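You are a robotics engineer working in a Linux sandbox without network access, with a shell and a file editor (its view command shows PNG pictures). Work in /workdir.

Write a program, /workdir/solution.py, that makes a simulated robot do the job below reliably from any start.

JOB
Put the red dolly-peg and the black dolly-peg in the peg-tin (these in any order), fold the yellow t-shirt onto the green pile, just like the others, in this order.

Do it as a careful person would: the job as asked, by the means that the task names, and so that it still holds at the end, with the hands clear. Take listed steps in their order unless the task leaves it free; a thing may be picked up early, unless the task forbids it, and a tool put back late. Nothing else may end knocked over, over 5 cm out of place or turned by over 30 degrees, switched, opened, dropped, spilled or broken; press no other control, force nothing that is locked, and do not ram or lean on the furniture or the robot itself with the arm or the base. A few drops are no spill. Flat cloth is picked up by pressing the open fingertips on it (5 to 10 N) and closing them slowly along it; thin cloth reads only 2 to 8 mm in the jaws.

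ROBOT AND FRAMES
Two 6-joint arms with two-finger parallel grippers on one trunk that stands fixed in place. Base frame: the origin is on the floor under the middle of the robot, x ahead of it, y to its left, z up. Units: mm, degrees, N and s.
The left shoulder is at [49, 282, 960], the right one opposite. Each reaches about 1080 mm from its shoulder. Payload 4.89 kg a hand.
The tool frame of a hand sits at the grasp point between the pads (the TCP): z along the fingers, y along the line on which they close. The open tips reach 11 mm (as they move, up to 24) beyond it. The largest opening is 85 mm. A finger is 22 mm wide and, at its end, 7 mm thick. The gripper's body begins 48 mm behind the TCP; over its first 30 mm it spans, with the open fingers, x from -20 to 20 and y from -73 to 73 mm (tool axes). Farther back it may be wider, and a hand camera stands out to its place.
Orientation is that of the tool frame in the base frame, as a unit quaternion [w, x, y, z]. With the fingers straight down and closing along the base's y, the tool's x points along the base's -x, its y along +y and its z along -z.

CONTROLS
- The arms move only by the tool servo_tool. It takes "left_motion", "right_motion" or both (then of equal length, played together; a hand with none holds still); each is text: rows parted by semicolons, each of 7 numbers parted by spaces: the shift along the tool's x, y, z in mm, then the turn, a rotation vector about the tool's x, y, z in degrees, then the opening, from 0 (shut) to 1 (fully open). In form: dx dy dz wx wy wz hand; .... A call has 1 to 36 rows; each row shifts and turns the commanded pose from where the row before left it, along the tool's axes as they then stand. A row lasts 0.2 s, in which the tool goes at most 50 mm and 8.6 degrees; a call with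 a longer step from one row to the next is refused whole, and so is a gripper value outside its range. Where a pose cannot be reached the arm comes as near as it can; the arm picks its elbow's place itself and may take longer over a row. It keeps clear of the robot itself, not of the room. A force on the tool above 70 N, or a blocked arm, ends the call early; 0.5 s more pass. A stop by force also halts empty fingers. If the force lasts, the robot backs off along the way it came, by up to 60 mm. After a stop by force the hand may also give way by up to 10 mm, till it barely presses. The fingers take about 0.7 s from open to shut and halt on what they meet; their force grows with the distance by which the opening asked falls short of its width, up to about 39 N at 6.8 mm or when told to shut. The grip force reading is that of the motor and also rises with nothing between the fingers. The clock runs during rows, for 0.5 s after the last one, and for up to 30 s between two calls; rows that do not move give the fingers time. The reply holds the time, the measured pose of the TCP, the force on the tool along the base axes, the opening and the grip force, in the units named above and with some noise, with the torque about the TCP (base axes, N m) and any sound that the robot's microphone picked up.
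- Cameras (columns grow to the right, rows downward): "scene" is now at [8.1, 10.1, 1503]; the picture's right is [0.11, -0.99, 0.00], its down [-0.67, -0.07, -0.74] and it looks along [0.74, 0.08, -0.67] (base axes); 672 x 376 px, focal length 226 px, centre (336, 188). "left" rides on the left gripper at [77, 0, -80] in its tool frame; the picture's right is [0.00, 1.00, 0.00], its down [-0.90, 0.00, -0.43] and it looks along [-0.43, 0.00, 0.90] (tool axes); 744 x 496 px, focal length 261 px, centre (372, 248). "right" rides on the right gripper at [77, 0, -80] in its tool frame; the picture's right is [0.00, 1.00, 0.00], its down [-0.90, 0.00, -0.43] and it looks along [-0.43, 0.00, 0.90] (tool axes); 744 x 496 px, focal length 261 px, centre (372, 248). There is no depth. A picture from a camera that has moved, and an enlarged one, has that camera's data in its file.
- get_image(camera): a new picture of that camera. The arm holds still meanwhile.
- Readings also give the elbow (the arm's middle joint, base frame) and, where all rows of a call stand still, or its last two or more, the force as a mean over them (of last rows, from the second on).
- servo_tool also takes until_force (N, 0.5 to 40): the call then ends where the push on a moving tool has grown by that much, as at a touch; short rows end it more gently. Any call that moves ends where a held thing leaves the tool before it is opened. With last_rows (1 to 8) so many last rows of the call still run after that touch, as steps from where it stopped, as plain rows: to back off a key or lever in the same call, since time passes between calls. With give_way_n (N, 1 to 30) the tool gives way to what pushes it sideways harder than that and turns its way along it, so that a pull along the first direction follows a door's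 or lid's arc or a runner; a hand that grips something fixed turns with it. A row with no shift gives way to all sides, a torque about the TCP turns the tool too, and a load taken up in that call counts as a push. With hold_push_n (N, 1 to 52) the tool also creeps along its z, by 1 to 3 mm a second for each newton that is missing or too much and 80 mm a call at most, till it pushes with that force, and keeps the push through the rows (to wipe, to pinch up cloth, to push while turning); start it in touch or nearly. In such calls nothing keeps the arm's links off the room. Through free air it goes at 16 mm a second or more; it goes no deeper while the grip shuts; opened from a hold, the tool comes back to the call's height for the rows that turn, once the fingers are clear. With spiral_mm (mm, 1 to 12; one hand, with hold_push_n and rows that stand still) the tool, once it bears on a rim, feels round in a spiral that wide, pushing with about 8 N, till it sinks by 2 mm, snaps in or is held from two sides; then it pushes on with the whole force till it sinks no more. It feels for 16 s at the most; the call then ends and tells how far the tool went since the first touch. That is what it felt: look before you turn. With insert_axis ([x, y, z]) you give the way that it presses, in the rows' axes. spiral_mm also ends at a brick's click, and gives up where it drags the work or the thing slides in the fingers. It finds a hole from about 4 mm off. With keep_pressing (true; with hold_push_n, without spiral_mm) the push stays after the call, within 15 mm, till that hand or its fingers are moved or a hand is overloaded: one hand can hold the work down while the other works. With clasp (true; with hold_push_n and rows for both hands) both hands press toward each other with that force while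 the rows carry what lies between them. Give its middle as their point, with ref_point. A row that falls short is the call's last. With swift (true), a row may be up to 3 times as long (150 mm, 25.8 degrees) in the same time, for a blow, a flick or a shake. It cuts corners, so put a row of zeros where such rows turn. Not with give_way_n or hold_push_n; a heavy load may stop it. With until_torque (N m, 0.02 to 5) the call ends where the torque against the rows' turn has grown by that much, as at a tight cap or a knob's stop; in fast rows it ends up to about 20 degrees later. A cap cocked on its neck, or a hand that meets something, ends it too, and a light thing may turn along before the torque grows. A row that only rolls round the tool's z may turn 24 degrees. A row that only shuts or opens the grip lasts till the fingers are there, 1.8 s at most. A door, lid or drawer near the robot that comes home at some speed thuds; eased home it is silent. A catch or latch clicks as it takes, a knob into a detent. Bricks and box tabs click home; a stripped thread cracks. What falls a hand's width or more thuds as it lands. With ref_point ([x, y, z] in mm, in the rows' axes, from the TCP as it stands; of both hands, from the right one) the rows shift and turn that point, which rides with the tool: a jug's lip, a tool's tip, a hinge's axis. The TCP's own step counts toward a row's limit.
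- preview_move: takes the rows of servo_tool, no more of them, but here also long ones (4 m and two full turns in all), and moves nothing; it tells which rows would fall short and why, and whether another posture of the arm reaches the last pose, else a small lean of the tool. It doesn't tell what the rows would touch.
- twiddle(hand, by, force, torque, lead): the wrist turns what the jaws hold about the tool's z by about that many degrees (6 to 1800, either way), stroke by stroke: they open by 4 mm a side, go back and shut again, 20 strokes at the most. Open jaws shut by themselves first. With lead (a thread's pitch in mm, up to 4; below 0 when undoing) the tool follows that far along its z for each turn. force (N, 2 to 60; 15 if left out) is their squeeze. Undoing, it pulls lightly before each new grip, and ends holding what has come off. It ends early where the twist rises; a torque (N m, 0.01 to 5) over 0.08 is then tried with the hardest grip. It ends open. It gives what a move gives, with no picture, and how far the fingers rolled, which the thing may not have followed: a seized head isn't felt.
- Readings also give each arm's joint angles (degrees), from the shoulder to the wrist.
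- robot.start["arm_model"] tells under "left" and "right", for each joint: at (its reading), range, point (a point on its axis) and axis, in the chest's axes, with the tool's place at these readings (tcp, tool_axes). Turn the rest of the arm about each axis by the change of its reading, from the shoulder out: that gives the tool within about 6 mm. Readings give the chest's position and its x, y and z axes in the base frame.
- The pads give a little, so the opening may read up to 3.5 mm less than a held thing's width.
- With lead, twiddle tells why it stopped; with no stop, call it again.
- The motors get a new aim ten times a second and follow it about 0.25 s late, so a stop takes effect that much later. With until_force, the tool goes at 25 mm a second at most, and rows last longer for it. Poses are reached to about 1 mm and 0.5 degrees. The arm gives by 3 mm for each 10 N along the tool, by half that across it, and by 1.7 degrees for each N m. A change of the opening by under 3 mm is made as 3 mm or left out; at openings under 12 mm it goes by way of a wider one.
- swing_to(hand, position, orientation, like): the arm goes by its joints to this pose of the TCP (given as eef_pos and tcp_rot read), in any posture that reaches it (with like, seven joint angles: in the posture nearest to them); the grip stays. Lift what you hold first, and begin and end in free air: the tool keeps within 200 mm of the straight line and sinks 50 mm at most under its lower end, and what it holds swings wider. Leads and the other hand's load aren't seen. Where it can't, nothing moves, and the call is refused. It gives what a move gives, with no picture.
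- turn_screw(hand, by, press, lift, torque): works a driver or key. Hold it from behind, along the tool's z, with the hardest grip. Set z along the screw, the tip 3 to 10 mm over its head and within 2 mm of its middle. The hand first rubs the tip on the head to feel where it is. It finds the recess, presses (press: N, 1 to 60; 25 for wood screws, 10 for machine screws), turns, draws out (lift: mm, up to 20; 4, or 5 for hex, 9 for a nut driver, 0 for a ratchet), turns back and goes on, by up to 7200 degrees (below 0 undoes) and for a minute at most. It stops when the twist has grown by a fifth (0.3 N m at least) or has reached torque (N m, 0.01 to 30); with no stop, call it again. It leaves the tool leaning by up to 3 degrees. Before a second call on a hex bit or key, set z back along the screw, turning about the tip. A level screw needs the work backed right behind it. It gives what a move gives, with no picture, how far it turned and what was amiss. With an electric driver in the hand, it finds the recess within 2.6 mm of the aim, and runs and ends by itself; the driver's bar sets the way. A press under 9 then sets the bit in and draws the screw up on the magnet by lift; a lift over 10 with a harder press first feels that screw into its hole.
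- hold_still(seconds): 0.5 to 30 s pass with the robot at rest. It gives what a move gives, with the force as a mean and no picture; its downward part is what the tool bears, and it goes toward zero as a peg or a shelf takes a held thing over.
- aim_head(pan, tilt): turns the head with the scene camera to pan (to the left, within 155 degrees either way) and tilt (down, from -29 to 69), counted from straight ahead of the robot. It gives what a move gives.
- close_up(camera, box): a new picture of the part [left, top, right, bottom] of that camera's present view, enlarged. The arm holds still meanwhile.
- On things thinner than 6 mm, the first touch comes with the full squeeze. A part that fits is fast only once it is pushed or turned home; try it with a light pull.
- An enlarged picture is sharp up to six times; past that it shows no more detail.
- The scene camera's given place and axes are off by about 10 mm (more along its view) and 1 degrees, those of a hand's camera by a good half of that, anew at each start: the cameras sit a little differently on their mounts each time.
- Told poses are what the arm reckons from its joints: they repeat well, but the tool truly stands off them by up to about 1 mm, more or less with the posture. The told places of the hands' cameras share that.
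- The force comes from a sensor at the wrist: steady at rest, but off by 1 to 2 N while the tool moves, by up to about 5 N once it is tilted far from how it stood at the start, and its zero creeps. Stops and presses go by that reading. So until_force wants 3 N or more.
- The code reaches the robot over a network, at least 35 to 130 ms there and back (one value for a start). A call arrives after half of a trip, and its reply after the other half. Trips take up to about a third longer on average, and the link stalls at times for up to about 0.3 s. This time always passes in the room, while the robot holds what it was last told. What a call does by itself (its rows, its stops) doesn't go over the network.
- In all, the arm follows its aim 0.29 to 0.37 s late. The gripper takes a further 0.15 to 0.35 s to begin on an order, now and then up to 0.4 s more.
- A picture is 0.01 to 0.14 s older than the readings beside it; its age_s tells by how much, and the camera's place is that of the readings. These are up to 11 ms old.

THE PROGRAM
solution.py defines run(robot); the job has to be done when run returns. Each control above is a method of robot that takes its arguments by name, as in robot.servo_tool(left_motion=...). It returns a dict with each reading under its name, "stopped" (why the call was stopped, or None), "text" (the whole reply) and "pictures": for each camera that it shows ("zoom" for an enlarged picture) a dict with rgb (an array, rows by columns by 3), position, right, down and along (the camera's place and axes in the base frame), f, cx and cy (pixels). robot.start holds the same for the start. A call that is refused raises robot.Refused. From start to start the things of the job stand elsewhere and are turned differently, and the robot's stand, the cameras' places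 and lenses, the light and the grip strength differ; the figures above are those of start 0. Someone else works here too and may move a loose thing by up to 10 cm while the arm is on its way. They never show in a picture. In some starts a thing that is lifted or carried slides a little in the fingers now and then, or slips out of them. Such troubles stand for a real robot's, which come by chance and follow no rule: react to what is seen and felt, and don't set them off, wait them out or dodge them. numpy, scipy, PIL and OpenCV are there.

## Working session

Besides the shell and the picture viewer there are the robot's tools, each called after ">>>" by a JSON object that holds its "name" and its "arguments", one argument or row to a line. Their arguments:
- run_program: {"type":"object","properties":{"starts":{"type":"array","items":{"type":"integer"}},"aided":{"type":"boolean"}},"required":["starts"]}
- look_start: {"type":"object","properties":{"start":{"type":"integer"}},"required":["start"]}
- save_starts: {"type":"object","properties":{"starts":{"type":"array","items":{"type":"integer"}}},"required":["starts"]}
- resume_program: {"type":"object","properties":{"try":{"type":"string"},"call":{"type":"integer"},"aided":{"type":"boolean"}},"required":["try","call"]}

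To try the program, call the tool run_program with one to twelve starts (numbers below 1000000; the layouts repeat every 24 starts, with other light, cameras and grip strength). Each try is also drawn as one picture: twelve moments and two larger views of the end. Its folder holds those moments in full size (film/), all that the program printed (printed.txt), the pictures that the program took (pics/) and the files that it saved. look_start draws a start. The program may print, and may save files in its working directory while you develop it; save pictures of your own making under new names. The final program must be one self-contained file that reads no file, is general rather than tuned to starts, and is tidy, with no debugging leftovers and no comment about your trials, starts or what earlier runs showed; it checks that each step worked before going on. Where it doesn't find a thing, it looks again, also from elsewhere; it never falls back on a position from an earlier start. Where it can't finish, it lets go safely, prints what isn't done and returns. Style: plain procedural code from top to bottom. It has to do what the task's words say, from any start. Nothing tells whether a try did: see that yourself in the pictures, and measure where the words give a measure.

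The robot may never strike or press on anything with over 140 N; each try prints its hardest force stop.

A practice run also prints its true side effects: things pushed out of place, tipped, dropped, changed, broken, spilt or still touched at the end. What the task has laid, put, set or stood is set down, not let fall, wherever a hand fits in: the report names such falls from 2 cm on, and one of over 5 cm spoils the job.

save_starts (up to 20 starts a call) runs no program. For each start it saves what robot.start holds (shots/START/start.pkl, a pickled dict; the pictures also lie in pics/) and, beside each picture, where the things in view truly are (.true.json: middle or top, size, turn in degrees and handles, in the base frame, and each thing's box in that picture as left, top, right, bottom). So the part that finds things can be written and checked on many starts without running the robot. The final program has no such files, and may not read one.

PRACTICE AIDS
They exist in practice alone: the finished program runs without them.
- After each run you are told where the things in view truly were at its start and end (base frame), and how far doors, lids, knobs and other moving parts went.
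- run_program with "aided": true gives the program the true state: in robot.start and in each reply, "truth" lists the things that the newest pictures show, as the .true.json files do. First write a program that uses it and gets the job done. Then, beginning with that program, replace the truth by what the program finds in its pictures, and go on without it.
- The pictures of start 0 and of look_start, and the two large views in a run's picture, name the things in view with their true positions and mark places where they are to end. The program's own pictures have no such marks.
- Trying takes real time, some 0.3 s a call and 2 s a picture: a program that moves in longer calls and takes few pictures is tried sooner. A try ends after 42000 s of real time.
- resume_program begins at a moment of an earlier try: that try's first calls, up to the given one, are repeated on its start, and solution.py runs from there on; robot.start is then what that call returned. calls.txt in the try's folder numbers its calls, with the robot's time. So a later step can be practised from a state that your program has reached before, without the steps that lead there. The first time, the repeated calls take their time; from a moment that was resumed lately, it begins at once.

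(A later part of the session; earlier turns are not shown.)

View /workdir/v/a.png

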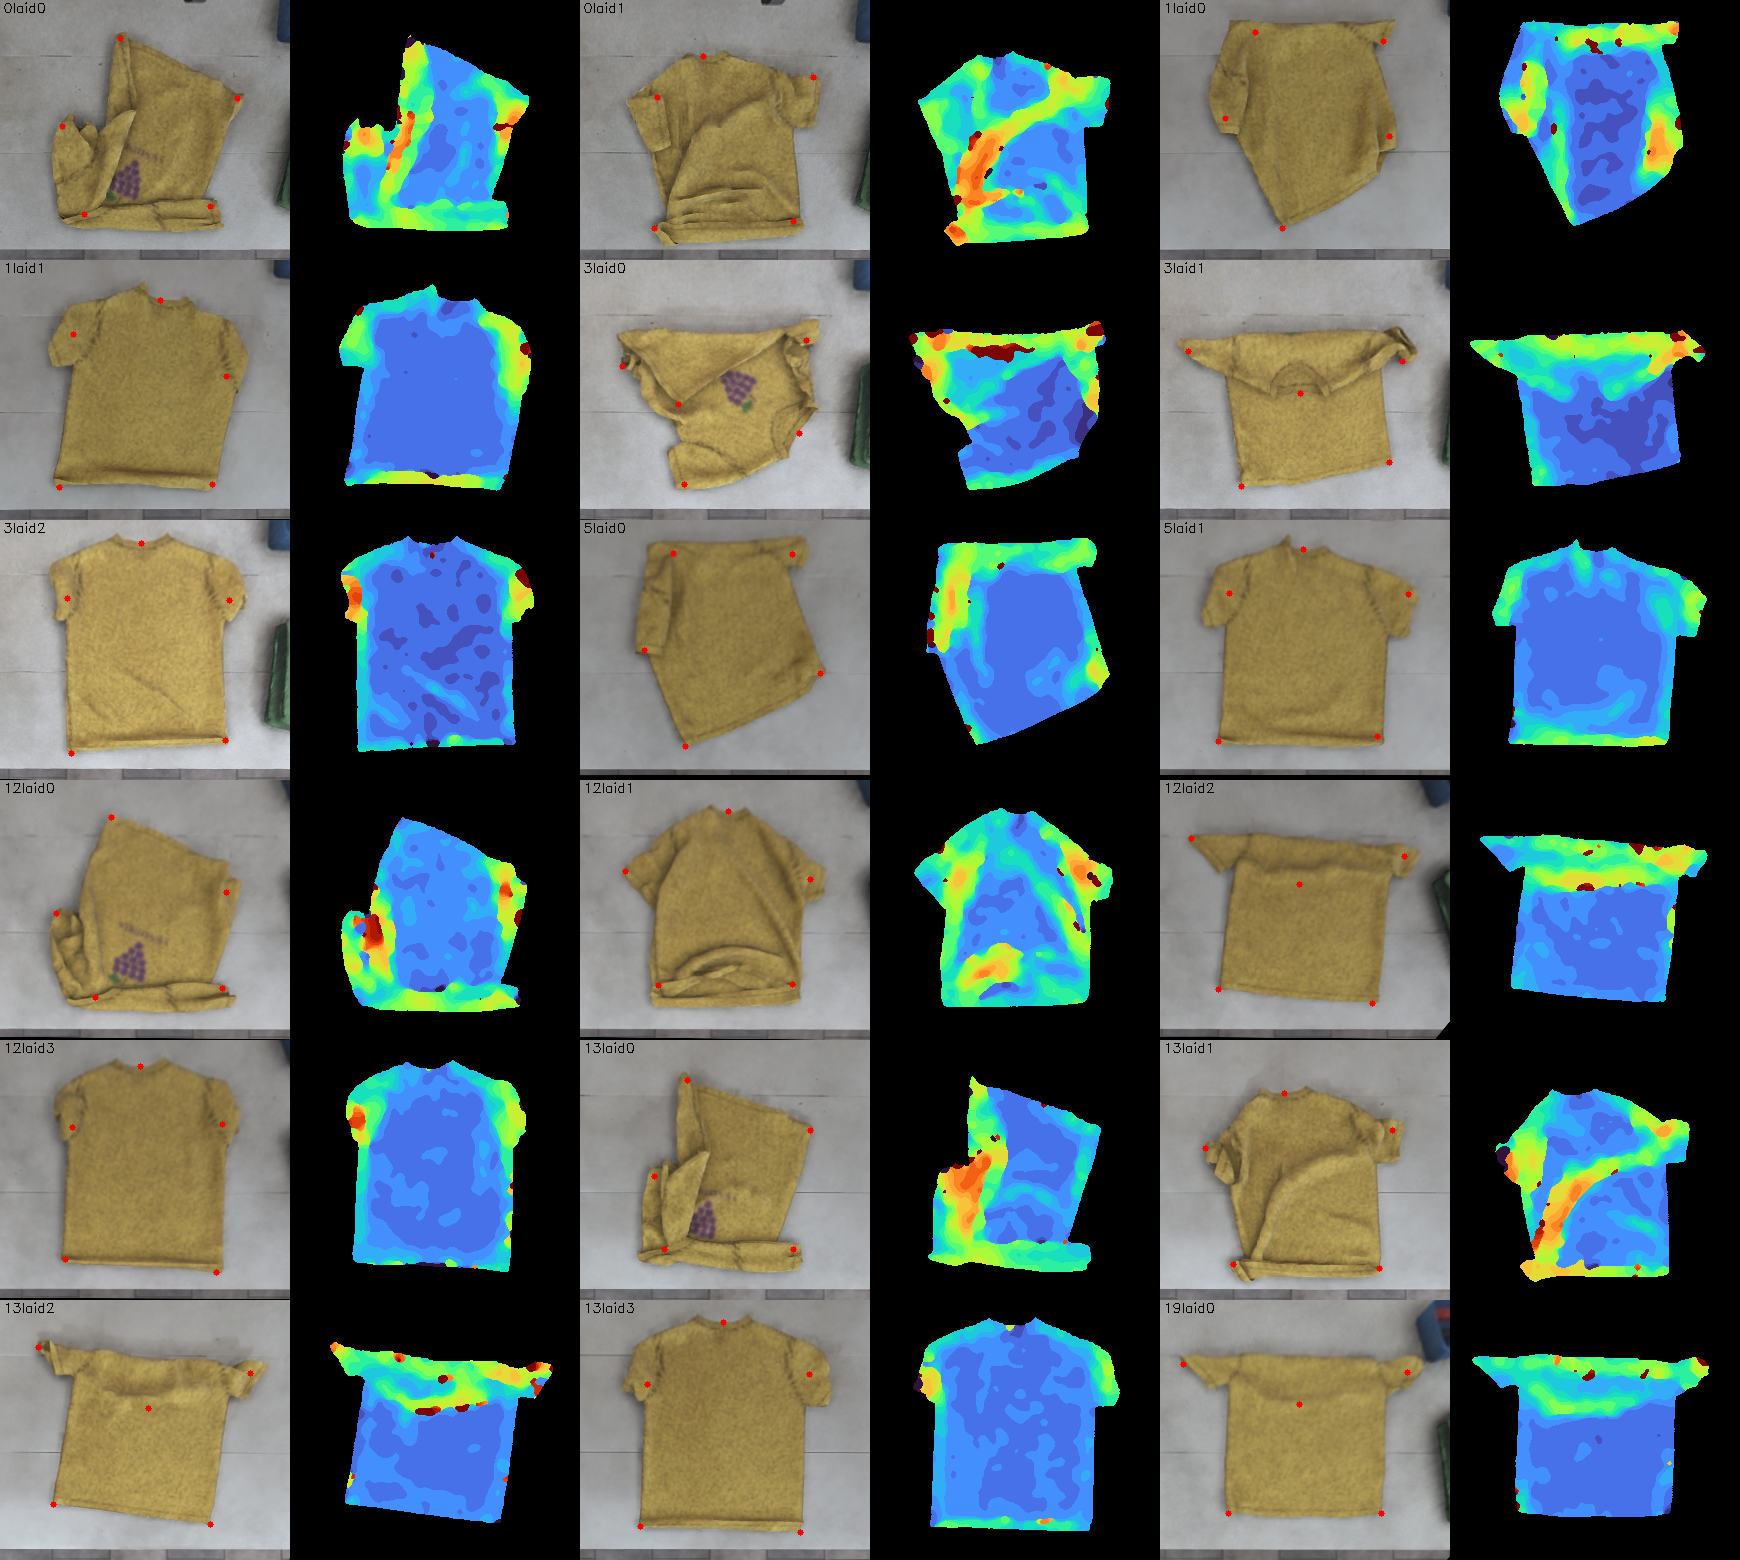

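```bash
cd /workdir && ls && wc -l src/*.py dev/*.py && cat src/a_base.py
```

```text
build.sh
dev
mont.py
pics
runs
shots
solution.py
src
start0
v
   245 src/a_base.py
   172 src/b_see.py
   380 src/c_pegs.py
   258 src/d_cloth.py
   185 dev/cloth.py
    21 dev/col.py
    32 dev/col2.py
    47 dev/dbg.py
    16 dev/e1.py
    15 dev/e2.py
    23 dev/e3.py
     5 dev/e4.py
   104 dev/e5.py
    76 dev/e6.py
    32 dev/fake.py
   117 dev/jit.py
    13 dev/l1.py
    16 dev/l2.py
    15 dev/l3.py
    79 dev/lib0.py
   114 dev/old_d_cloth.py
    13 dev/t7.py
    19 dev/t7b.py
    15 dev/t7c.py
     9 dev/t7d.py
     9 dev/t7e.py
    15 dev/t8.py
    21 dev/t8b.py
    17 dev/t8c.py
    21 dev/t_cal.py
    23 dev/t_cloth.py
    13 dev/t_e5.py
    10 dev/t_lay.py
    23 dev/t_peg.py
    15 dev/t_peg2.py
    18 dev/t_peg3.py
    14 dev/t_pile.py
    14 dev/tools.py
   192 dev/world.py
  2426 total
import itertools

import cv2
import numpy as np
from scipy import ndimage
from scipy.optimize import least_squares
from scipy.spatial.transform import Rotation

HANDS = ("left", "right")
SIDE = {"left": 1.0, "right": -1.0}
OTHER = {"left": "right", "right": "left"}
UP = np.array([0.0, 0.0, 1.0])
FULL_OPENING = 85.0

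S = {}


class GiveUp(Exception):
    """A step cannot be finished."""


# ---------------------------------------------------------------- geometry

def unit(v):
    v = np.asarray(v, float)
    return v / max(np.linalg.norm(v), 1e-9)


def heading(v):
    return float(np.degrees(np.arctan2(v[1], v[0])))


def direction(degrees):
    return np.array([np.cos(np.radians(degrees)), np.sin(np.radians(degrees))])


def leftward(v):
    return np.array([-v[1], v[0]])


def wrap(degrees, period=360.0):
    return (degrees + period / 2) % period - period / 2


def spin(axis, degrees):
    return Rotation.from_rotvec(np.multiply.outer(np.radians(degrees), unit(axis))).as_matrix()


def above(xy, height):
    """The point at that height over the table."""
    return np.array([xy[0], xy[1], S["table"] + height])


# ---------------------------------------------------------------- arms

def arm_base(hand):
    return np.array([60.0, 420.0 * SIDE[hand], 960.0])


def outward(hand, point):
    """The heading from an arm's base to a point."""
    return heading(np.asarray(point)[:2] - arm_base(hand)[:2])


def tool(yaw, pitch=0.0, lean=0.0, toward=0.0):
    """Fingers down, closing across the heading yaw, their tips pitched along it and then leant toward a heading."""
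    turned = spin(UP, yaw) @ spin([0, 1, 0], -pitch) @ np.diag([-1.0, 1.0, -1.0])
    return spin([*leftward(direction(toward)), 0], -lean) @ turned


def posture(hand, position, rotation):
    """The stretch in mm that the arm has left at tool poses, the roll of its wrist and how far it is from locking."""
    along, across = rotation[..., 2], rotation[..., 0]
    wrist = position - 242.0 * along - arm_base(hand)
    flat = np.maximum(np.hypot(wrist[..., 0], wrist[..., 1]), 135.0)
    angle = np.arctan2(wrist[..., 1], wrist[..., 0]) + SIDE[hand] * np.arcsin(134.0 / flat)
    link = np.cross(along, np.stack([-np.sin(angle), np.cos(angle), 0 * angle], -1))
    freedom = np.linalg.norm(link, axis=-1)
    link = link / np.maximum(freedom, 1e-6)[..., None]
    roll = np.degrees(np.arctan2((across * np.cross(along, link)).sum(-1), -(across * link).sum(-1)))
    end = wrist - 100.0 * link
    return 817.0 - np.hypot(end[..., 0] * np.cos(angle) + end[..., 1] * np.sin(angle), end[..., 2]), roll, freedom


def reach_left(hand, position, rotation):
    """The stretch that the arm has left at tool poses; below zero where it cannot take them."""
    stretch, roll, freedom = posture(hand, position, rotation)
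    return np.where((np.abs(roll) < 165) & (freedom > 0.35), stretch, -100.0)


def leant_tool(hand, position, yaw, spare=12.0):
    """The most upright tool rotation with that yaw in which the arm reaches a point."""
    for lean in np.arange(0.0, 90.0, 2.0):
        rotation = tool(yaw, 0.0, lean, outward(hand, position))
        if reach_left(hand, position, rotation) >= spare:
            return rotation
    return tool(yaw, 0.0, 60.0, outward(hand, position))


def arm_balls(hand, position, rotation):
    """Middles and radii of balls that fill an arm and its gripper."""
    base, along = arm_base(hand), rotation[:, 2]
    wrist = position - 242.0 * along
    angle = heading(wrist - base) + SIDE[hand] * np.degrees(np.arcsin(134.0 / max(np.hypot(*(wrist - base)[:2]), 135.0)))
    ahead, aside = spin(UP, angle).T[:2]
    end = wrist - 100.0 * unit(np.cross(along, aside))
    far, high = (end - base) @ ahead, (end - base)[2]
    span = min(np.hypot(far, high), 816.0)
    rise = np.arctan2(high, far) + np.arccos(min((425.0 ** 2 + span ** 2 - 392.0 ** 2) / (850.0 * span), 1.0))
    chain = [position - 90.0 * along, wrist, end, base + far * ahead + high * UP,
             base + 425.0 * (np.cos(rise) * ahead + np.sin(rise) * UP)]
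    links = np.concatenate([np.linspace(a, b, count) for a, b, count in zip(chain, chain[1:], (5, 3, 4, 9))])
    gripper = np.array([(0, 0, 10, 26), (0, -25, -28, 22), (0, 25, -28, 22), (0, -48, -70, 25), (0, 48, -70, 25),
                        (77, 0, -85, 24), (-52, 0, -112, 26)], float)
    return np.vstack([links, position + gripper[:, :3] @ rotation.T]), np.append(np.full(len(links), 46.0), gripper[:, 3])


def arms_gap(poses):
    """The room between the two arms at tool poses."""
    (these, radii), (those, others) = (arm_balls(hand, *poses[hand][:2]) for hand in HANDS)
    return (np.linalg.norm(these[:, None] - those, axis=2) - radii[:, None] - others).min()


def note(reply):
    S["reply"] = reply
    return reply


def measured(hand):
    w, x, y, z = S["reply"][hand + "_tcp_rot"]
    return np.array(S["reply"][hand + "_eef_pos"], float), Rotation.from_quat([x, y, z, w]).as_matrix()


def grip_width(hand):
    return S["reply"][hand + "_grip_width"]


def place(hand):
    return S["aim"][hand][0].copy()


def row_steps(pose, rows):
    position, rotation = pose[:2]
    steps = []
    for next_position, next_rotation, opening in rows:
        turn = Rotation.from_matrix(rotation.T @ next_rotation).as_rotvec(degrees=True)
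        steps.append([*rotation.T @ (next_position - position), *turn, np.clip(opening / FULL_OPENING, 0, 1)])
        position, rotation = next_position, next_rotation
    return np.array(steps)


def play(rows, **options):
    """Play rows of (position, rotation, opening in mm) for one or both hands; return why it stopped, if it did."""
    count = len(next(iter(rows.values())))
    for first in range(0, count, 36):
        part = {hand: rows[hand][first:first + 36] for hand in rows}
        steps = {hand: row_steps(S["aim"][hand], part[hand]) for hand in part}
        texts = {hand + "_motion": "; ".join(" ".join("%.3f" % v for v in step) for step in steps[hand]) for hand in part}
        sizes = np.linalg.norm(np.vstack(list(steps.values()))[:, :6].reshape(-1, 2, 3), axis=2)
        swift = {"swift": True} if (sizes > (49.9, 8.58)).any() else {}
        reply = note(S["robot"].servo_tool(**texts, **swift, **options))
        for hand in part:
            position, rotation = measured(hand)
            astray = np.linalg.norm(position - part[hand][-1][0]) > 9.0
            fresh = reply["stopped"] or astray or "hold_push_n" in options
            S["aim"][hand] = (position, rotation, part[hand][-1][2]) if fresh else part[hand][-1]
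        if reply["stopped"]:
            return reply["stopped"]
    return None


def blend(hand, a, b, share):
    """A pose between two others, with the wrist rolled the way round that its joint allows."""
    position = a[0] + share * (b[0] - a[0])
    swing = Rotation.align_vectors([b[1][:, 2]], [a[1][:, 2]])[0].as_rotvec()
    twist = heading(a[1].T @ Rotation.from_rotvec(-swing).as_matrix() @ b[1][:, 0])
    rolled = posture(hand, *a[:2])[1] - posture(hand, *b[:2])[1]
    twist = rolled + wrap(twist - rolled)
    rotation = Rotation.from_rotvec(share * swing).as_matrix() @ a[1] @ spin(UP, share * twist)
    return position, rotation, a[2] + share * (b[2] - a[2])


def path(ways, speed, before=None):
    """Rows that take hands in step through waypoints (position, rotation, opening); None keeps what is there."""
    rows = {hand: list(before[hand]) if before else [] for hand in ways}
    stations = {}
    for hand, way in ways.items():
        stations[hand] = [rows[hand][-1] if before else S["aim"][hand]]
        for point in way if isinstance(way, list) else [way]:
            last = stations[hand][-1]
            stations[hand].append(tuple(old if new is None else np.asarray(new, float) for old, new in zip(last, point)))
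    legs = max(len(way) for way in stations.values()) - 1
    lengths = np.full(legs, 0.05)
    for hand, way in stations.items():
        way += [way[-1]] * (legs + 1 - len(way))
        for k in range(legs):
            turn = 4 * Rotation.from_matrix(way[k][1].T @ blend(hand, way[k], way[k + 1], 0.25)[1]).magnitude()
            lengths[k] = max(lengths[k], np.linalg.norm(way[k + 1][0] - way[k][0]) / (0.2 * speed),
                             np.degrees(turn) / (16.0 if speed > 240 else 8.2))
    marks = np.concatenate([[0.0], np.cumsum(lengths)])
    paces = np.ones(int(np.ceil(marks[-1])) + (marks[-1] > 2))
    if len(paces) > 2:
        paces[[0, -1]] = 0.5
    for mark in np.cumsum(paces) / paces.sum() * marks[-1]:
        k = min(np.searchsorted(marks, mark) - 1, legs - 1)
        for hand, way in stations.items():
            rows[hand].append(blend(hand, way[k], way[k + 1], (mark - marks[k]) / lengths[k]))
    return rows


def move(ways, speed=220.0, **options):
    return play(path(ways, speed), **options)


def set_opening(openings):
    """Open or shut fingers where the hands stand."""
    return play({hand: [(*S["aim"][hand][:2], opening)] for hand, opening in openings.items()})


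def parked(hand):
    """A waypoint beside the robot, out of the scene camera's view of the table."""
    return np.array([540.0, 610.0 * SIDE[hand], 1130.0]), tool(0.0), None


def withdraw(hands, height=150.0):
    """Raise hands straight up and park them."""
    ways = {}
    for hand in hands:
        lifted = place(hand)
        lifted[2] = max(lifted[2], S["table"] + height)
        ways[hand] = [(lifted, None, None), parked(hand)]
    move(ways, speed=450.0)


def tip_reach(opening):
    """How far the fingertips stand out beyond the TCP at an opening."""
    return np.sqrt(57.0 ** 2 - (opening / 2 - 5.5) ** 2) - 32.8


def begin(robot):
    S.clear()
    S.update(robot=robot, table=740.0, white={}, whole={}, mount={camera: np.zeros(6) for camera in (*HANDS, "scene")})
    note(robot.start)
    S["aim"] = {hand: (*measured(hand), min(grip_width(hand), FULL_OPENING)) for hand in HANDS}
```

```bash
cd /workdir && cat src/b_see.py src/d_cloth.py
```

```text
# ---------------------------------------------------------------- pictures

def take(camera, around=None):
    """A picture of a camera, enlarged to hold the given points if there are any."""
    robot = S["robot"]
    if around is None:
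        picture = dict(robot.get_image(camera=camera)["pictures"][camera], camera=camera)
        S["whole"][camera] = picture
        return picture
    whole = S["whole"][camera] if camera == "scene" else take(camera)
    pixels = project(whole, around)
    size = whole["rgb"].shape[1::-1]
    low = np.clip(pixels.min(0), 0, np.subtract(size, 40))
    high = np.clip(pixels.max(0), low + 40, size)
    reply = robot.close_up(camera=camera, box=[int(v) for v in (*low, *high)])
    return dict(reply["pictures"]["zoom"], camera=camera)


def camera_pose(picture, mounts=None):
    error = (mounts or S["mount"])[picture["camera"]]
    axes = np.stack([picture["right"], picture["down"], picture["along"]], 1)
    return picture["position"] + axes @ error[:3], axes @ Rotation.from_rotvec(error[3:], degrees=True).as_matrix()


def project(picture, points):
    origin, axes = camera_pose(picture)
    local = (np.asarray(points, float) - origin) @ axes
    depth = np.maximum(local[..., 2:], 1.0)
    return picture["f"] * local[..., :2] / depth + (picture["cx"] - 0.5, picture["cy"] - 0.5)


def rays(picture, pixels, mounts=None):
    origin, axes = camera_pose(picture, mounts)
    flat = (np.asarray(pixels, float) - (picture["cx"] - 0.5, picture["cy"] - 0.5)) / picture["f"]
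    return origin, np.concatenate([flat, np.ones_like(flat[..., :1])], -1) @ axes.T


def on_level(picture, pixels, z, mounts=None):
    origin, ways = rays(picture, pixels, mounts)
    return origin[:2] + ways[..., :2] * (z - origin[2]) / ways[..., 2:]


def grid(low, high, step):
    return np.stack(np.meshgrid(np.arange(low[0], high[0], step), np.arange(low[1], high[1], step), indexing="ij"), -1)


def resample(picture, image, points):
    pixels = project(picture, points).astype(np.float32)
    return cv2.remap(image.astype(np.float32), pixels[..., 0], pixels[..., 1], cv2.INTER_LINEAR)


def from_above(picture, image, cells, z):
    return resample(picture, image, np.concatenate([cells, np.full_like(cells[..., :1], z)], -1))


def table_colour(picture):
    """The colour of the bare table in a picture, which serves as its white."""
    seen = from_above(picture, picture["rgb"], grid((620, -500), (1100, 600), 4.0), S["table"]).reshape(-1, 3)
    seen = seen[seen.min(1) > 60]
    tint = -np.diff(np.log(seen), axis=1)
    seen = seen[(np.abs(tint - (0.05, 0.09)) < 0.2).all(1)]
    return np.median(seen, 0) if len(seen) > 200 else np.array([165.0, 155.0, 140.0])


def colours(picture):
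    """Masks of the colours that the job's things have."""
    if "masks" not in picture:
        if picture["camera"] not in S["white"]:
            S["white"][picture["camera"]] = table_colour(picture)
        rgb = cv2.GaussianBlur(picture["rgb"].astype(np.float32), (0, 0), 0.9) / S["white"][picture["camera"]]
        logs = np.log(rgb + 0.025)
        rg, gb, light = logs[..., 0] - logs[..., 1], logs[..., 1] - logs[..., 2], rgb.max(2)
        neutral = np.hypot(rg, gb) < 0.16
        picture["masks"] = dict(
            yellow=(gb > 0.24) & (gb - 1.5 * rg > 0.13) & (rg > -0.02),
            green=(rg < -0.11) & (gb > 0.08),
            purple=(rg > 0.04) & (gb < -0.14) & (rg > -0.3 * gb) & (light > 0.2),
            blue=(rg + gb < -0.38) & (gb < 0.72 * rg) & (rg < -0.1),
            red=(rg > 0.33) & (gb < 0.4 * rg),
            black=np.hypot(rg, gb) < 0.25,
            soot=(np.abs(rg) < 0.16) & (gb > -0.17) & (gb < 0.12) & (rg + gb > -0.23) & (light < 0.5),
            bare=neutral & (light > 0.55),
            grey=neutral & (light > 0.38),
            light=light)
    return picture["masks"]


def blobs(mask, least=1):
    """The connected parts of a mask, the largest first."""
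    labels, count = ndimage.label(mask)
    sizes = np.bincount(labels.ravel(), minlength=count + 1)
    return [labels == k for k in np.argsort(-sizes) if k and sizes[k] >= least]


def disc(radius):
    size = 2 * int(round(radius)) + 1
    return cv2.getStructuringElement(cv2.MORPH_ELLIPSE, (size, size))


def morph(mask, operation, radius):
    return cv2.morphologyEx(mask.astype(np.uint8), operation, disc(radius)) > 0


def rectangle(points):
    """Middle, long and short size and the heading of the long side of the least rectangle round points."""
    middle, sizes, angle = cv2.minAreaRect(np.asarray(points, np.float32))
    return np.array(middle), max(sizes), min(sizes), wrap(angle + (0 if sizes[0] >= sizes[1] else 90), 180)


# ---------------------------------------------------------------- camera calibration

def texture(picture, cells, z, colour):
    """The fine pattern of a level surface seen from above, and where it is seen."""
    masks = colours(picture)
    seen = morph(from_above(picture, masks[colour], cells, z) > 0.5, cv2.MORPH_CLOSE, 2)
    seen = morph(seen, cv2.MORPH_ERODE, 5).astype(np.float32)
    shade = from_above(picture, np.log(picture["rgb"].mean(2) + 4.0), cells, z) * seen
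    fine, coarse = (cv2.GaussianBlur(shade, (0, 0), s) / (cv2.GaussianBlur(seen, (0, 0), s) + 1e-4) for s in (1.3, 5))
    return np.clip(fine - coarse, -0.06, 0.06) * seen, seen


def texture_pairs(first, second, search, half=18):
    """Cell indices at which two patterns show the same spot."""
    pairs = []
    edge = half + search
    for i in range(edge, first[0].shape[0] - edge, half):
        for j in range(edge, first[0].shape[1] - edge, half + 6):
            patch = np.s_[i - half:i + half + 1, j - half:j + half + 1]
            if min(first[1][patch].mean(), second[1][patch].mean()) < 0.8:
                continue
            score = cv2.matchTemplate(second[0][i - edge:i + edge + 1, j - edge:j + edge + 1], first[0][patch],
                                      cv2.TM_CCOEFF_NORMED)
            a, b = np.unravel_index(score.argmax(), score.shape)
            if score[a, b] < 0.5 or not (0 < a < 2 * search and 0 < b < 2 * search):
                continue
            fine = [(low - high) / (2 * (low + high - 2 * score[a, b]) - 1e-9)
                    for low, high in (score[[a - 1, a + 1], b], score[a, [b - 1, b + 1]])]
            pairs.append((i, j, i + a - search + fine[0], j + b - search + fine[1]))
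    return np.array(pairs).reshape(-1, 4)


def calibrate(pictures):
    """Find how the cameras sit on their mounts, from table and floor patterns that several pictures share."""
    cameras = list(S["mount"])
    spread = np.array([[10, 10, 15, 1, 1, 1] if camera == "scene" else [6, 6, 6, 0.6, 0.6, 0.6] for camera in cameras])
    surfaces = ((S["table"], (560, -800), (1200, 900), 2.0, "bare"), (0.0, (100, -1000), (700, 1000), 5.0, "grey"))
    for search in (16, 6):
        links = []
        for z, low, high, step, colour in surfaces:
            cells = grid(low, high, step)
            used = [p for p in pictures if z > 0 or p["camera"] != "scene"]
            patterns = [texture(picture, cells, z, colour) for picture in used]
            for a in range(len(used)):
                for b in range(a):
                    pairs = texture_pairs(patterns[a], patterns[b], search if z > 0 else search // 2 + 1)
                    if len(pairs):
                        spots = [np.c_[low + step * part, np.full(len(part), z)] for part in (pairs[:, :2], pairs[:, 2:])]
                        links.append((used[a], project(used[a], spots[0]), used[b], project(used[b], spots[1]), z, step))

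        def misfit(errors):
            mounts = dict(zip(cameras, errors.reshape(-1, 6) * spread))
            gaps = [(on_level(a, in_a, z, mounts) - on_level(b, in_b, z, mounts)).ravel() / step
                    for a, in_a, b, in_b, z, step in links]
            return np.concatenate(gaps + [0.5 * errors])

        errors = (np.array([S["mount"][camera] for camera in cameras]) / spread).ravel()
        for scale in (3.0, 0.7):
            errors = least_squares(misfit, errors, loss="cauchy", f_scale=scale, max_nfev=15).x
        S["mount"] = dict(zip(cameras, errors.reshape(-1, 6) * spread))
    return np.mean(np.abs(misfit(errors)) < 1.0)


# ---------------------------------------------------------------- seeing the shirt

CELL = 2.0


def cloth_pixels(picture):
    """The pixels that show the yellow shirt."""
    masks = colours(picture)
    parts = blobs(morph(masks["yellow"], cv2.MORPH_CLOSE, 2), 40)
    large = [part for part in parts if part.sum() > 0.05 * parts[0].sum()]
    return ndimage.binary_fill_holes(np.any(large, 0)) if parts else np.zeros_like(masks["yellow"])


def table_cells():
    near, right, left = S["edges"]
    return grid((near - 40, right), (1300.0, left), CELL)


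def clear_pixels(picture):
    """The pixels in which a hand's own fingers cannot be."""
    rows, columns = np.indices(picture["rgb"].shape[:2])
    return (rows < picture["cy"] + 0.14 * picture["f"]) | (np.abs(columns - picture["cx"]) > 0.9 * picture["f"])


def footprint(pictures, level=3.0):
    """The cells of the table that the shirt covers in all pictures that show them."""
    cells, z = table_cells(), S["table"] + level
    shown, denied = np.zeros((2, *cells.shape[:2]), bool)
    for picture in pictures:
        cloth = cloth_pixels(picture)
        shown |= from_above(picture, cloth, cells, z) > 0.5
        if picture["camera"] != "scene":
            denied |= from_above(picture, clear_pixels(picture) & ~cloth, cells, z) > 0.5
    parts = blobs(morph(shown & ~denied, cv2.MORPH_OPEN, 1), 300)
    return ndimage.binary_fill_holes(parts[0]) if parts else None


def look_down(middle):
    """Pictures of both hands' cameras from high over the near half of the table, either side of a y."""
    ways = {}
    for hand in HANDS:
        position = above((S["edges"][0] + 140, middle + 150.0 * SIDE[hand]), 390.0)
        while reach_left(hand, position, tool(0.0, 9.0)) < 10:
            position[:2] -= 10.0 * direction(outward(hand, position))
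        ways[hand] = [(np.array([*place(hand)[:2], max(place(hand)[2], S["table"] + 110)]), None, None),
                      (position, tool(0.0, 9.0), FULL_OPENING)]
    move(ways, speed=400.0)
    return [take(hand) for hand in HANDS]


def find_shirt(middle=None):
    """The shirt's footprint, from above a y or else from where the scene camera shows it."""
    if middle is None:
        withdraw(HANDS)
        rough = footprint([table_view()], 10.0)
        middle = np.mean(S["edges"][1:]) if rough is None else table_cells()[rough][:, 1].mean()
    S["views"] = look_down(middle)
    return footprint(S["views"])


def outline_of(mask):
    """Points about 2 mm apart round a footprint, anticlockwise."""
    contour = max(cv2.findContours(mask.astype(np.uint8), cv2.RETR_EXTERNAL, cv2.CHAIN_APPROX_NONE)[0], key=len)[:, 0]
    points = ndimage.gaussian_filter1d(table_cells()[contour[:, 1], contour[:, 0]], 1.5, axis=0, mode="wrap")
    points = points if cv2.contourArea(points.astype(np.float32), True) > 0 else points[::-1]
    run = np.concatenate([[0.0], np.cumsum(np.linalg.norm(np.diff(points, axis=0), axis=1))])
    return np.stack([np.interp(np.arange(0.0, run[-1], CELL), run, points[:, k]) for k in (0, 1)], 1)


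def corners_of(outline, least=35.0):
    """The outline's outer corners as (tip, outward direction, degrees by which the outline turns there)."""
    before, after = outline - np.roll(outline, 17, 0), np.roll(outline, -17, 0) - outline
    turn = wrap(np.degrees(np.arctan2(*after.T[::-1]) - np.arctan2(*before.T[::-1])))
    peaks = np.nonzero((turn >= ndimage.maximum_filter1d(turn, 25, mode="wrap")) & (turn > least))[0]
    return [(outline[k], unit(unit(before[k]) - unit(after[k])), turn[k]) for k in peaks]


def hang_length():
    """How far the shirt hangs below the hands that hold it."""
    top = np.mean([held_spot(hand) for hand in HANDS], 0)
    picture = take("scene", [top + (x, y, z) for x in (-60, 60) for y in (-340, 340) for z in (-520, 60)])
    S["curtain"] = picture
    origin, ways = rays(picture, np.argwhere(cloth_pixels(picture))[:, ::-1])
    heights = origin[2] + ways[:, 2] * (top[0] - origin[0]) / ways[:, 0]
    return top[2] - np.percentile(heights, 0.1) if len(heights) else 0.0


# ---------------------------------------------------------------- handling cloth

P = dict(opening=32.0, slow=False, step=5.0)


def tips_at(spot, height, rotation, opening):
    """The tool pose whose lowest point stands at a height, with the fingertips over a spot."""
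    position = above(spot, 0.0) - tip_reach(opening) * rotation[:, 2]
    position[2] = S["table"] + height - (hand_shape(opening) @ rotation[2]).min()
    return position, rotation, opening


def stances(hand, spots, closing, weight):
    """The best ways (cost, yaw, pitch) in which a hand reaches spots with both fingertips level."""
    yaw, pitch = grid((-180, -40), (180, 36), 5.0).reshape(-1, 2).T
    yaw = wrap(yaw + closing)
    rotation = tool(yaw, pitch)
    fits = np.ones(len(yaw), bool)
    for spot in spots:
        for height in (0.0, 70.0):
            fits &= reach_left(hand, above(spot, height) - 23.0 * rotation[..., 2], rotation) > 8
    roll = posture(hand, above(spots[0], 23.0), rotation)[1]
    cost = np.abs(pitch) + weight * np.abs(wrap(yaw + 90 - closing, 180)) + 0.3 * np.maximum(np.abs(roll) - 100, 0)
    best = {}
    for k in np.argsort(cost):
        if fits[k]:
            best.setdefault(round(yaw[k] / 20), (cost[k], yaw[k], pitch[k]))
    return list(best.values())


def plan_pinches(jobs, weight=0.3):
    """Share one or two jobs (spots that a hand has to reach, heading along which it closes) between the hands.

    Returns the cost and, for each hand, its spots, yaw and pitch; None if the arms cannot do it."""
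    plans = []
    for hands in (HANDS, HANDS[::-1]):
        options = [stances(hand, spots, closing, weight) for hand, (spots, closing) in zip(hands, jobs)]
        for choice in sorted(itertools.product(*options), key=lambda choice: sum(way[0] for way in choice))[:60]:
            plan = {hand: (job[0], *way[1:]) for hand, job, way in zip(hands, jobs, choice)}
            if len(plan) == 1 or all(arms_gap({hand: tips_at(spots[k], 0.0, tool(yaw, pitch), 30.0)
                                               for hand, (spots, yaw, pitch) in plan.items()}) > 20 for k in (0, -1)):
                distance = sum(np.linalg.norm(plan[hand][0][0] - arm_base(hand)[:2]) for hand in plan)
                plans.append((sum(way[0] for way in choice) + 0.1 * distance, plan))
                break
    return min(plans, key=lambda plan: plan[0]) if plans else None


def holds_cloth(hand):
    return S["aim"][hand][2] < 1 and grip_width(hand) > 0.9


def pinch(plan, opening=None):
    """Press the open fingertips on the cloth and close them along it; tell whether all hands hold some."""
    opening = opening or P["opening"]

    def poses(height, width=opening):
        return {hand: tips_at(spots[0], height, tool(yaw, pitch), width) for hand, (spots, yaw, pitch) in plan.items()}

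    idle = {hand: parked(hand) for hand in HANDS if hand not in plan and not holds_cloth(hand)}
    move({**poses(85.0), **idle}, speed=350.0)
    rows = path(poses(9.0), 130.0)
    steps = [poses(4.0), poses(1.0), poses(-0.5)]
    if P["slow"]:
        steps += [poses(-0.5, width) for width in (0.7 * opening, 13.0, 0.0)]
    else:
        steps += [poses(-0.5 + 0.7 * (k % 2 == 0), width) for k, width in enumerate((0.8 * opening, 0.6 * opening, 13.0, 0, 0, 0, 0))]
    play({hand: rows[hand] + [step[hand] for step in steps] for hand in plan})
    return all(holds_cloth(hand) for hand in plan)


def held_spot(hand):
    position, rotation = S["aim"][hand][:2]
    return position + 22.0 * rotation[:, 2]


def carried(hand, spot, height, yaw):
    """A waypoint with the fingertips over a spot, as upright as the arm's reach allows."""
    for lean in np.arange(0.0, 80.0, 2.0):
        position, rotation, _ = tips_at(spot, height, tool(yaw, 0.0, lean, outward(hand, spot)), 26.0)
        if reach_left(hand, position, rotation) > 14:
            break
    return position, rotation, 0.0


def both(middle, height, apart, line):
    """Waypoints that hold the shirt out along a heading (from the right hand to the left), each hand turned with it."""
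    return {hand: carried(hand, middle + SIDE[hand] * apart / 2 * direction(line), height, line + S["twist"][hand])
            for hand in HANDS}


def through(*steps):
    return {hand: [step[hand] for step in steps] for hand in steps[0]}


def let_go(hands, before=None):
    """Open the fingers, after the given rows if there are any, and draw them up out of the cloth."""
    rows = {hand: list(before[hand]) if before else [] for hand in hands}
    for hand in hands:
        position, rotation = (rows[hand][-1] if before else S["aim"][hand])[:2]
        rows[hand] += [(position + rise * UP, rotation, 28.0) for rise in (0.0, 12.0, 40.0, 70.0)]
    return play(rows)


def work_middle():
    return max(0.0, S["pile"][1] + 410.0)


def hold_up(plan):
    """Lift the pinched shirt between the hands and pull it taut; return how far apart they are, or None if it slips."""
    spots = {hand: held_spot(hand)[:2] for hand in HANDS}
    start, span = (spots["left"] + spots["right"]) / 2, spots["left"] - spots["right"]
    line, apart = wrap(heading(span) - 90) + 90, np.linalg.norm(span) - 4
    S["twist"] = {hand: plan[hand][1] - line for hand in HANDS}
    middle = np.array([S["edges"][0] + 130, work_middle()])
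    move(through({hand: (place(hand) + 50 * UP, None, None) for hand in HANDS},
                 *[both(start + share * (middle - start), 50 + 420 * share, apart, line + share * (90 - line))
                   for share in (0.25, 0.5, 0.75, 1.0)]), speed=300.0)
    if not all(map(holds_cloth, HANDS)):
        return None
    hang_length()
    play(through(*[both(middle, 470.0, wide, 90.0) for wide in np.arange(apart + 2 * P["step"], 540.0, 2 * P["step"])]),
         until_force=3.5)
    apart = np.linalg.norm(held_spot("left") - held_spot("right")) - 5
    return apart if all(map(holds_cloth, HANDS)) else None


def plan_laying(apart, length, ways, outline):
    """Where the hands end and their heading on the way there, so that an outline (behind, aside) lies free and in reach."""
    near, right, left = S["edges"]
    ends = grid((near + 10, max(S["pile"][1] + 200, -200)), (1100.0, left - 100), 10.0).reshape(-1, 1, 2)
    best = None
    for way in ways:
        ahead, across = direction(way), leftward(direction(way)) * np.sign(direction(way)[0])
        points = ends - outline[:, :1] * ahead + outline[:, 1:] * across
        room = np.min([box_distance(S["pile"], points) - 20, box_distance(S["tin"], points) - 20,
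                       points[..., 0] - near - np.clip(435.0 - length, 18.0, 45.0), left - 10 - points[..., 1]], 0).min(1)
        far = np.max([np.linalg.norm(ends[:, 0] - back * ahead + SIDE[hand] * apart / 2 * across - arm_base(hand)[:2], axis=1)
                      for hand in HANDS for back in (0.0, length)], 0)
        cost = far + 0.5 * abs(wrap(way, 180)) - 5 * np.minimum(room, 0)
        k = cost.argmin()
        if best is None or cost[k] < best[0]:
            best = cost[k], ends[k, 0], way
    return best[1:]


def lay_out(apart, length, ways, outline):
    """Lower the held shirt till it touches, draw it out along the table and let go; return its middle."""
    end, way = plan_laying(apart, length, ways, outline)
    ahead, line = direction(way), wrap(way, 180) + 90
    start = end - (length + 30) * ahead
    say('lay', end, way, apart, length)
    rows = path(through(both(start, length + 25, apart, line), both(start + 30 * ahead, length - 10, apart, line),
                        *[both(end - share * length * ahead, 6 + share * (length - 16), apart, line)
                          for share in (0.75, 0.5, 0.25, 0.1, 0.0)]), 230.0)
    let_go(HANDS, rows)
    return end - length / 2 * ahead


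def heights(pictures, cells, mask, base=0.0):
    """The height of the cloth over each cell, from where its weave matches in two pictures."""
    shades = [np.log(cv2.GaussianBlur(p["rgb"].astype(np.float32), (0, 0), 0.6)[..., :2].mean(2) + 6.0) for p in pictures]
    levels = base + np.arange(-4.0, 70.0, 2.0)
    weight = morph(mask, cv2.MORPH_ERODE, 1).astype(np.float32)
    scores = []
    for level in levels:
        seen = [from_above(p, shade, cells, S["table"] + level) for p, shade in zip(pictures, shades)]
        a, b = (np.clip(s - cv2.GaussianBlur(s, (0, 0), 2.5), -0.05, 0.05) * weight for s in seen)
        ab, aa, bb = (cv2.GaussianBlur(v, (0, 0), 4.0) for v in (a * b, a * a, b * b))
        scores.append(ab / np.sqrt(aa * bb + 1e-12) - 0.001 * level)
    return ndimage.median_filter(levels[np.argmax(scores, 0)], 5) * mask
```

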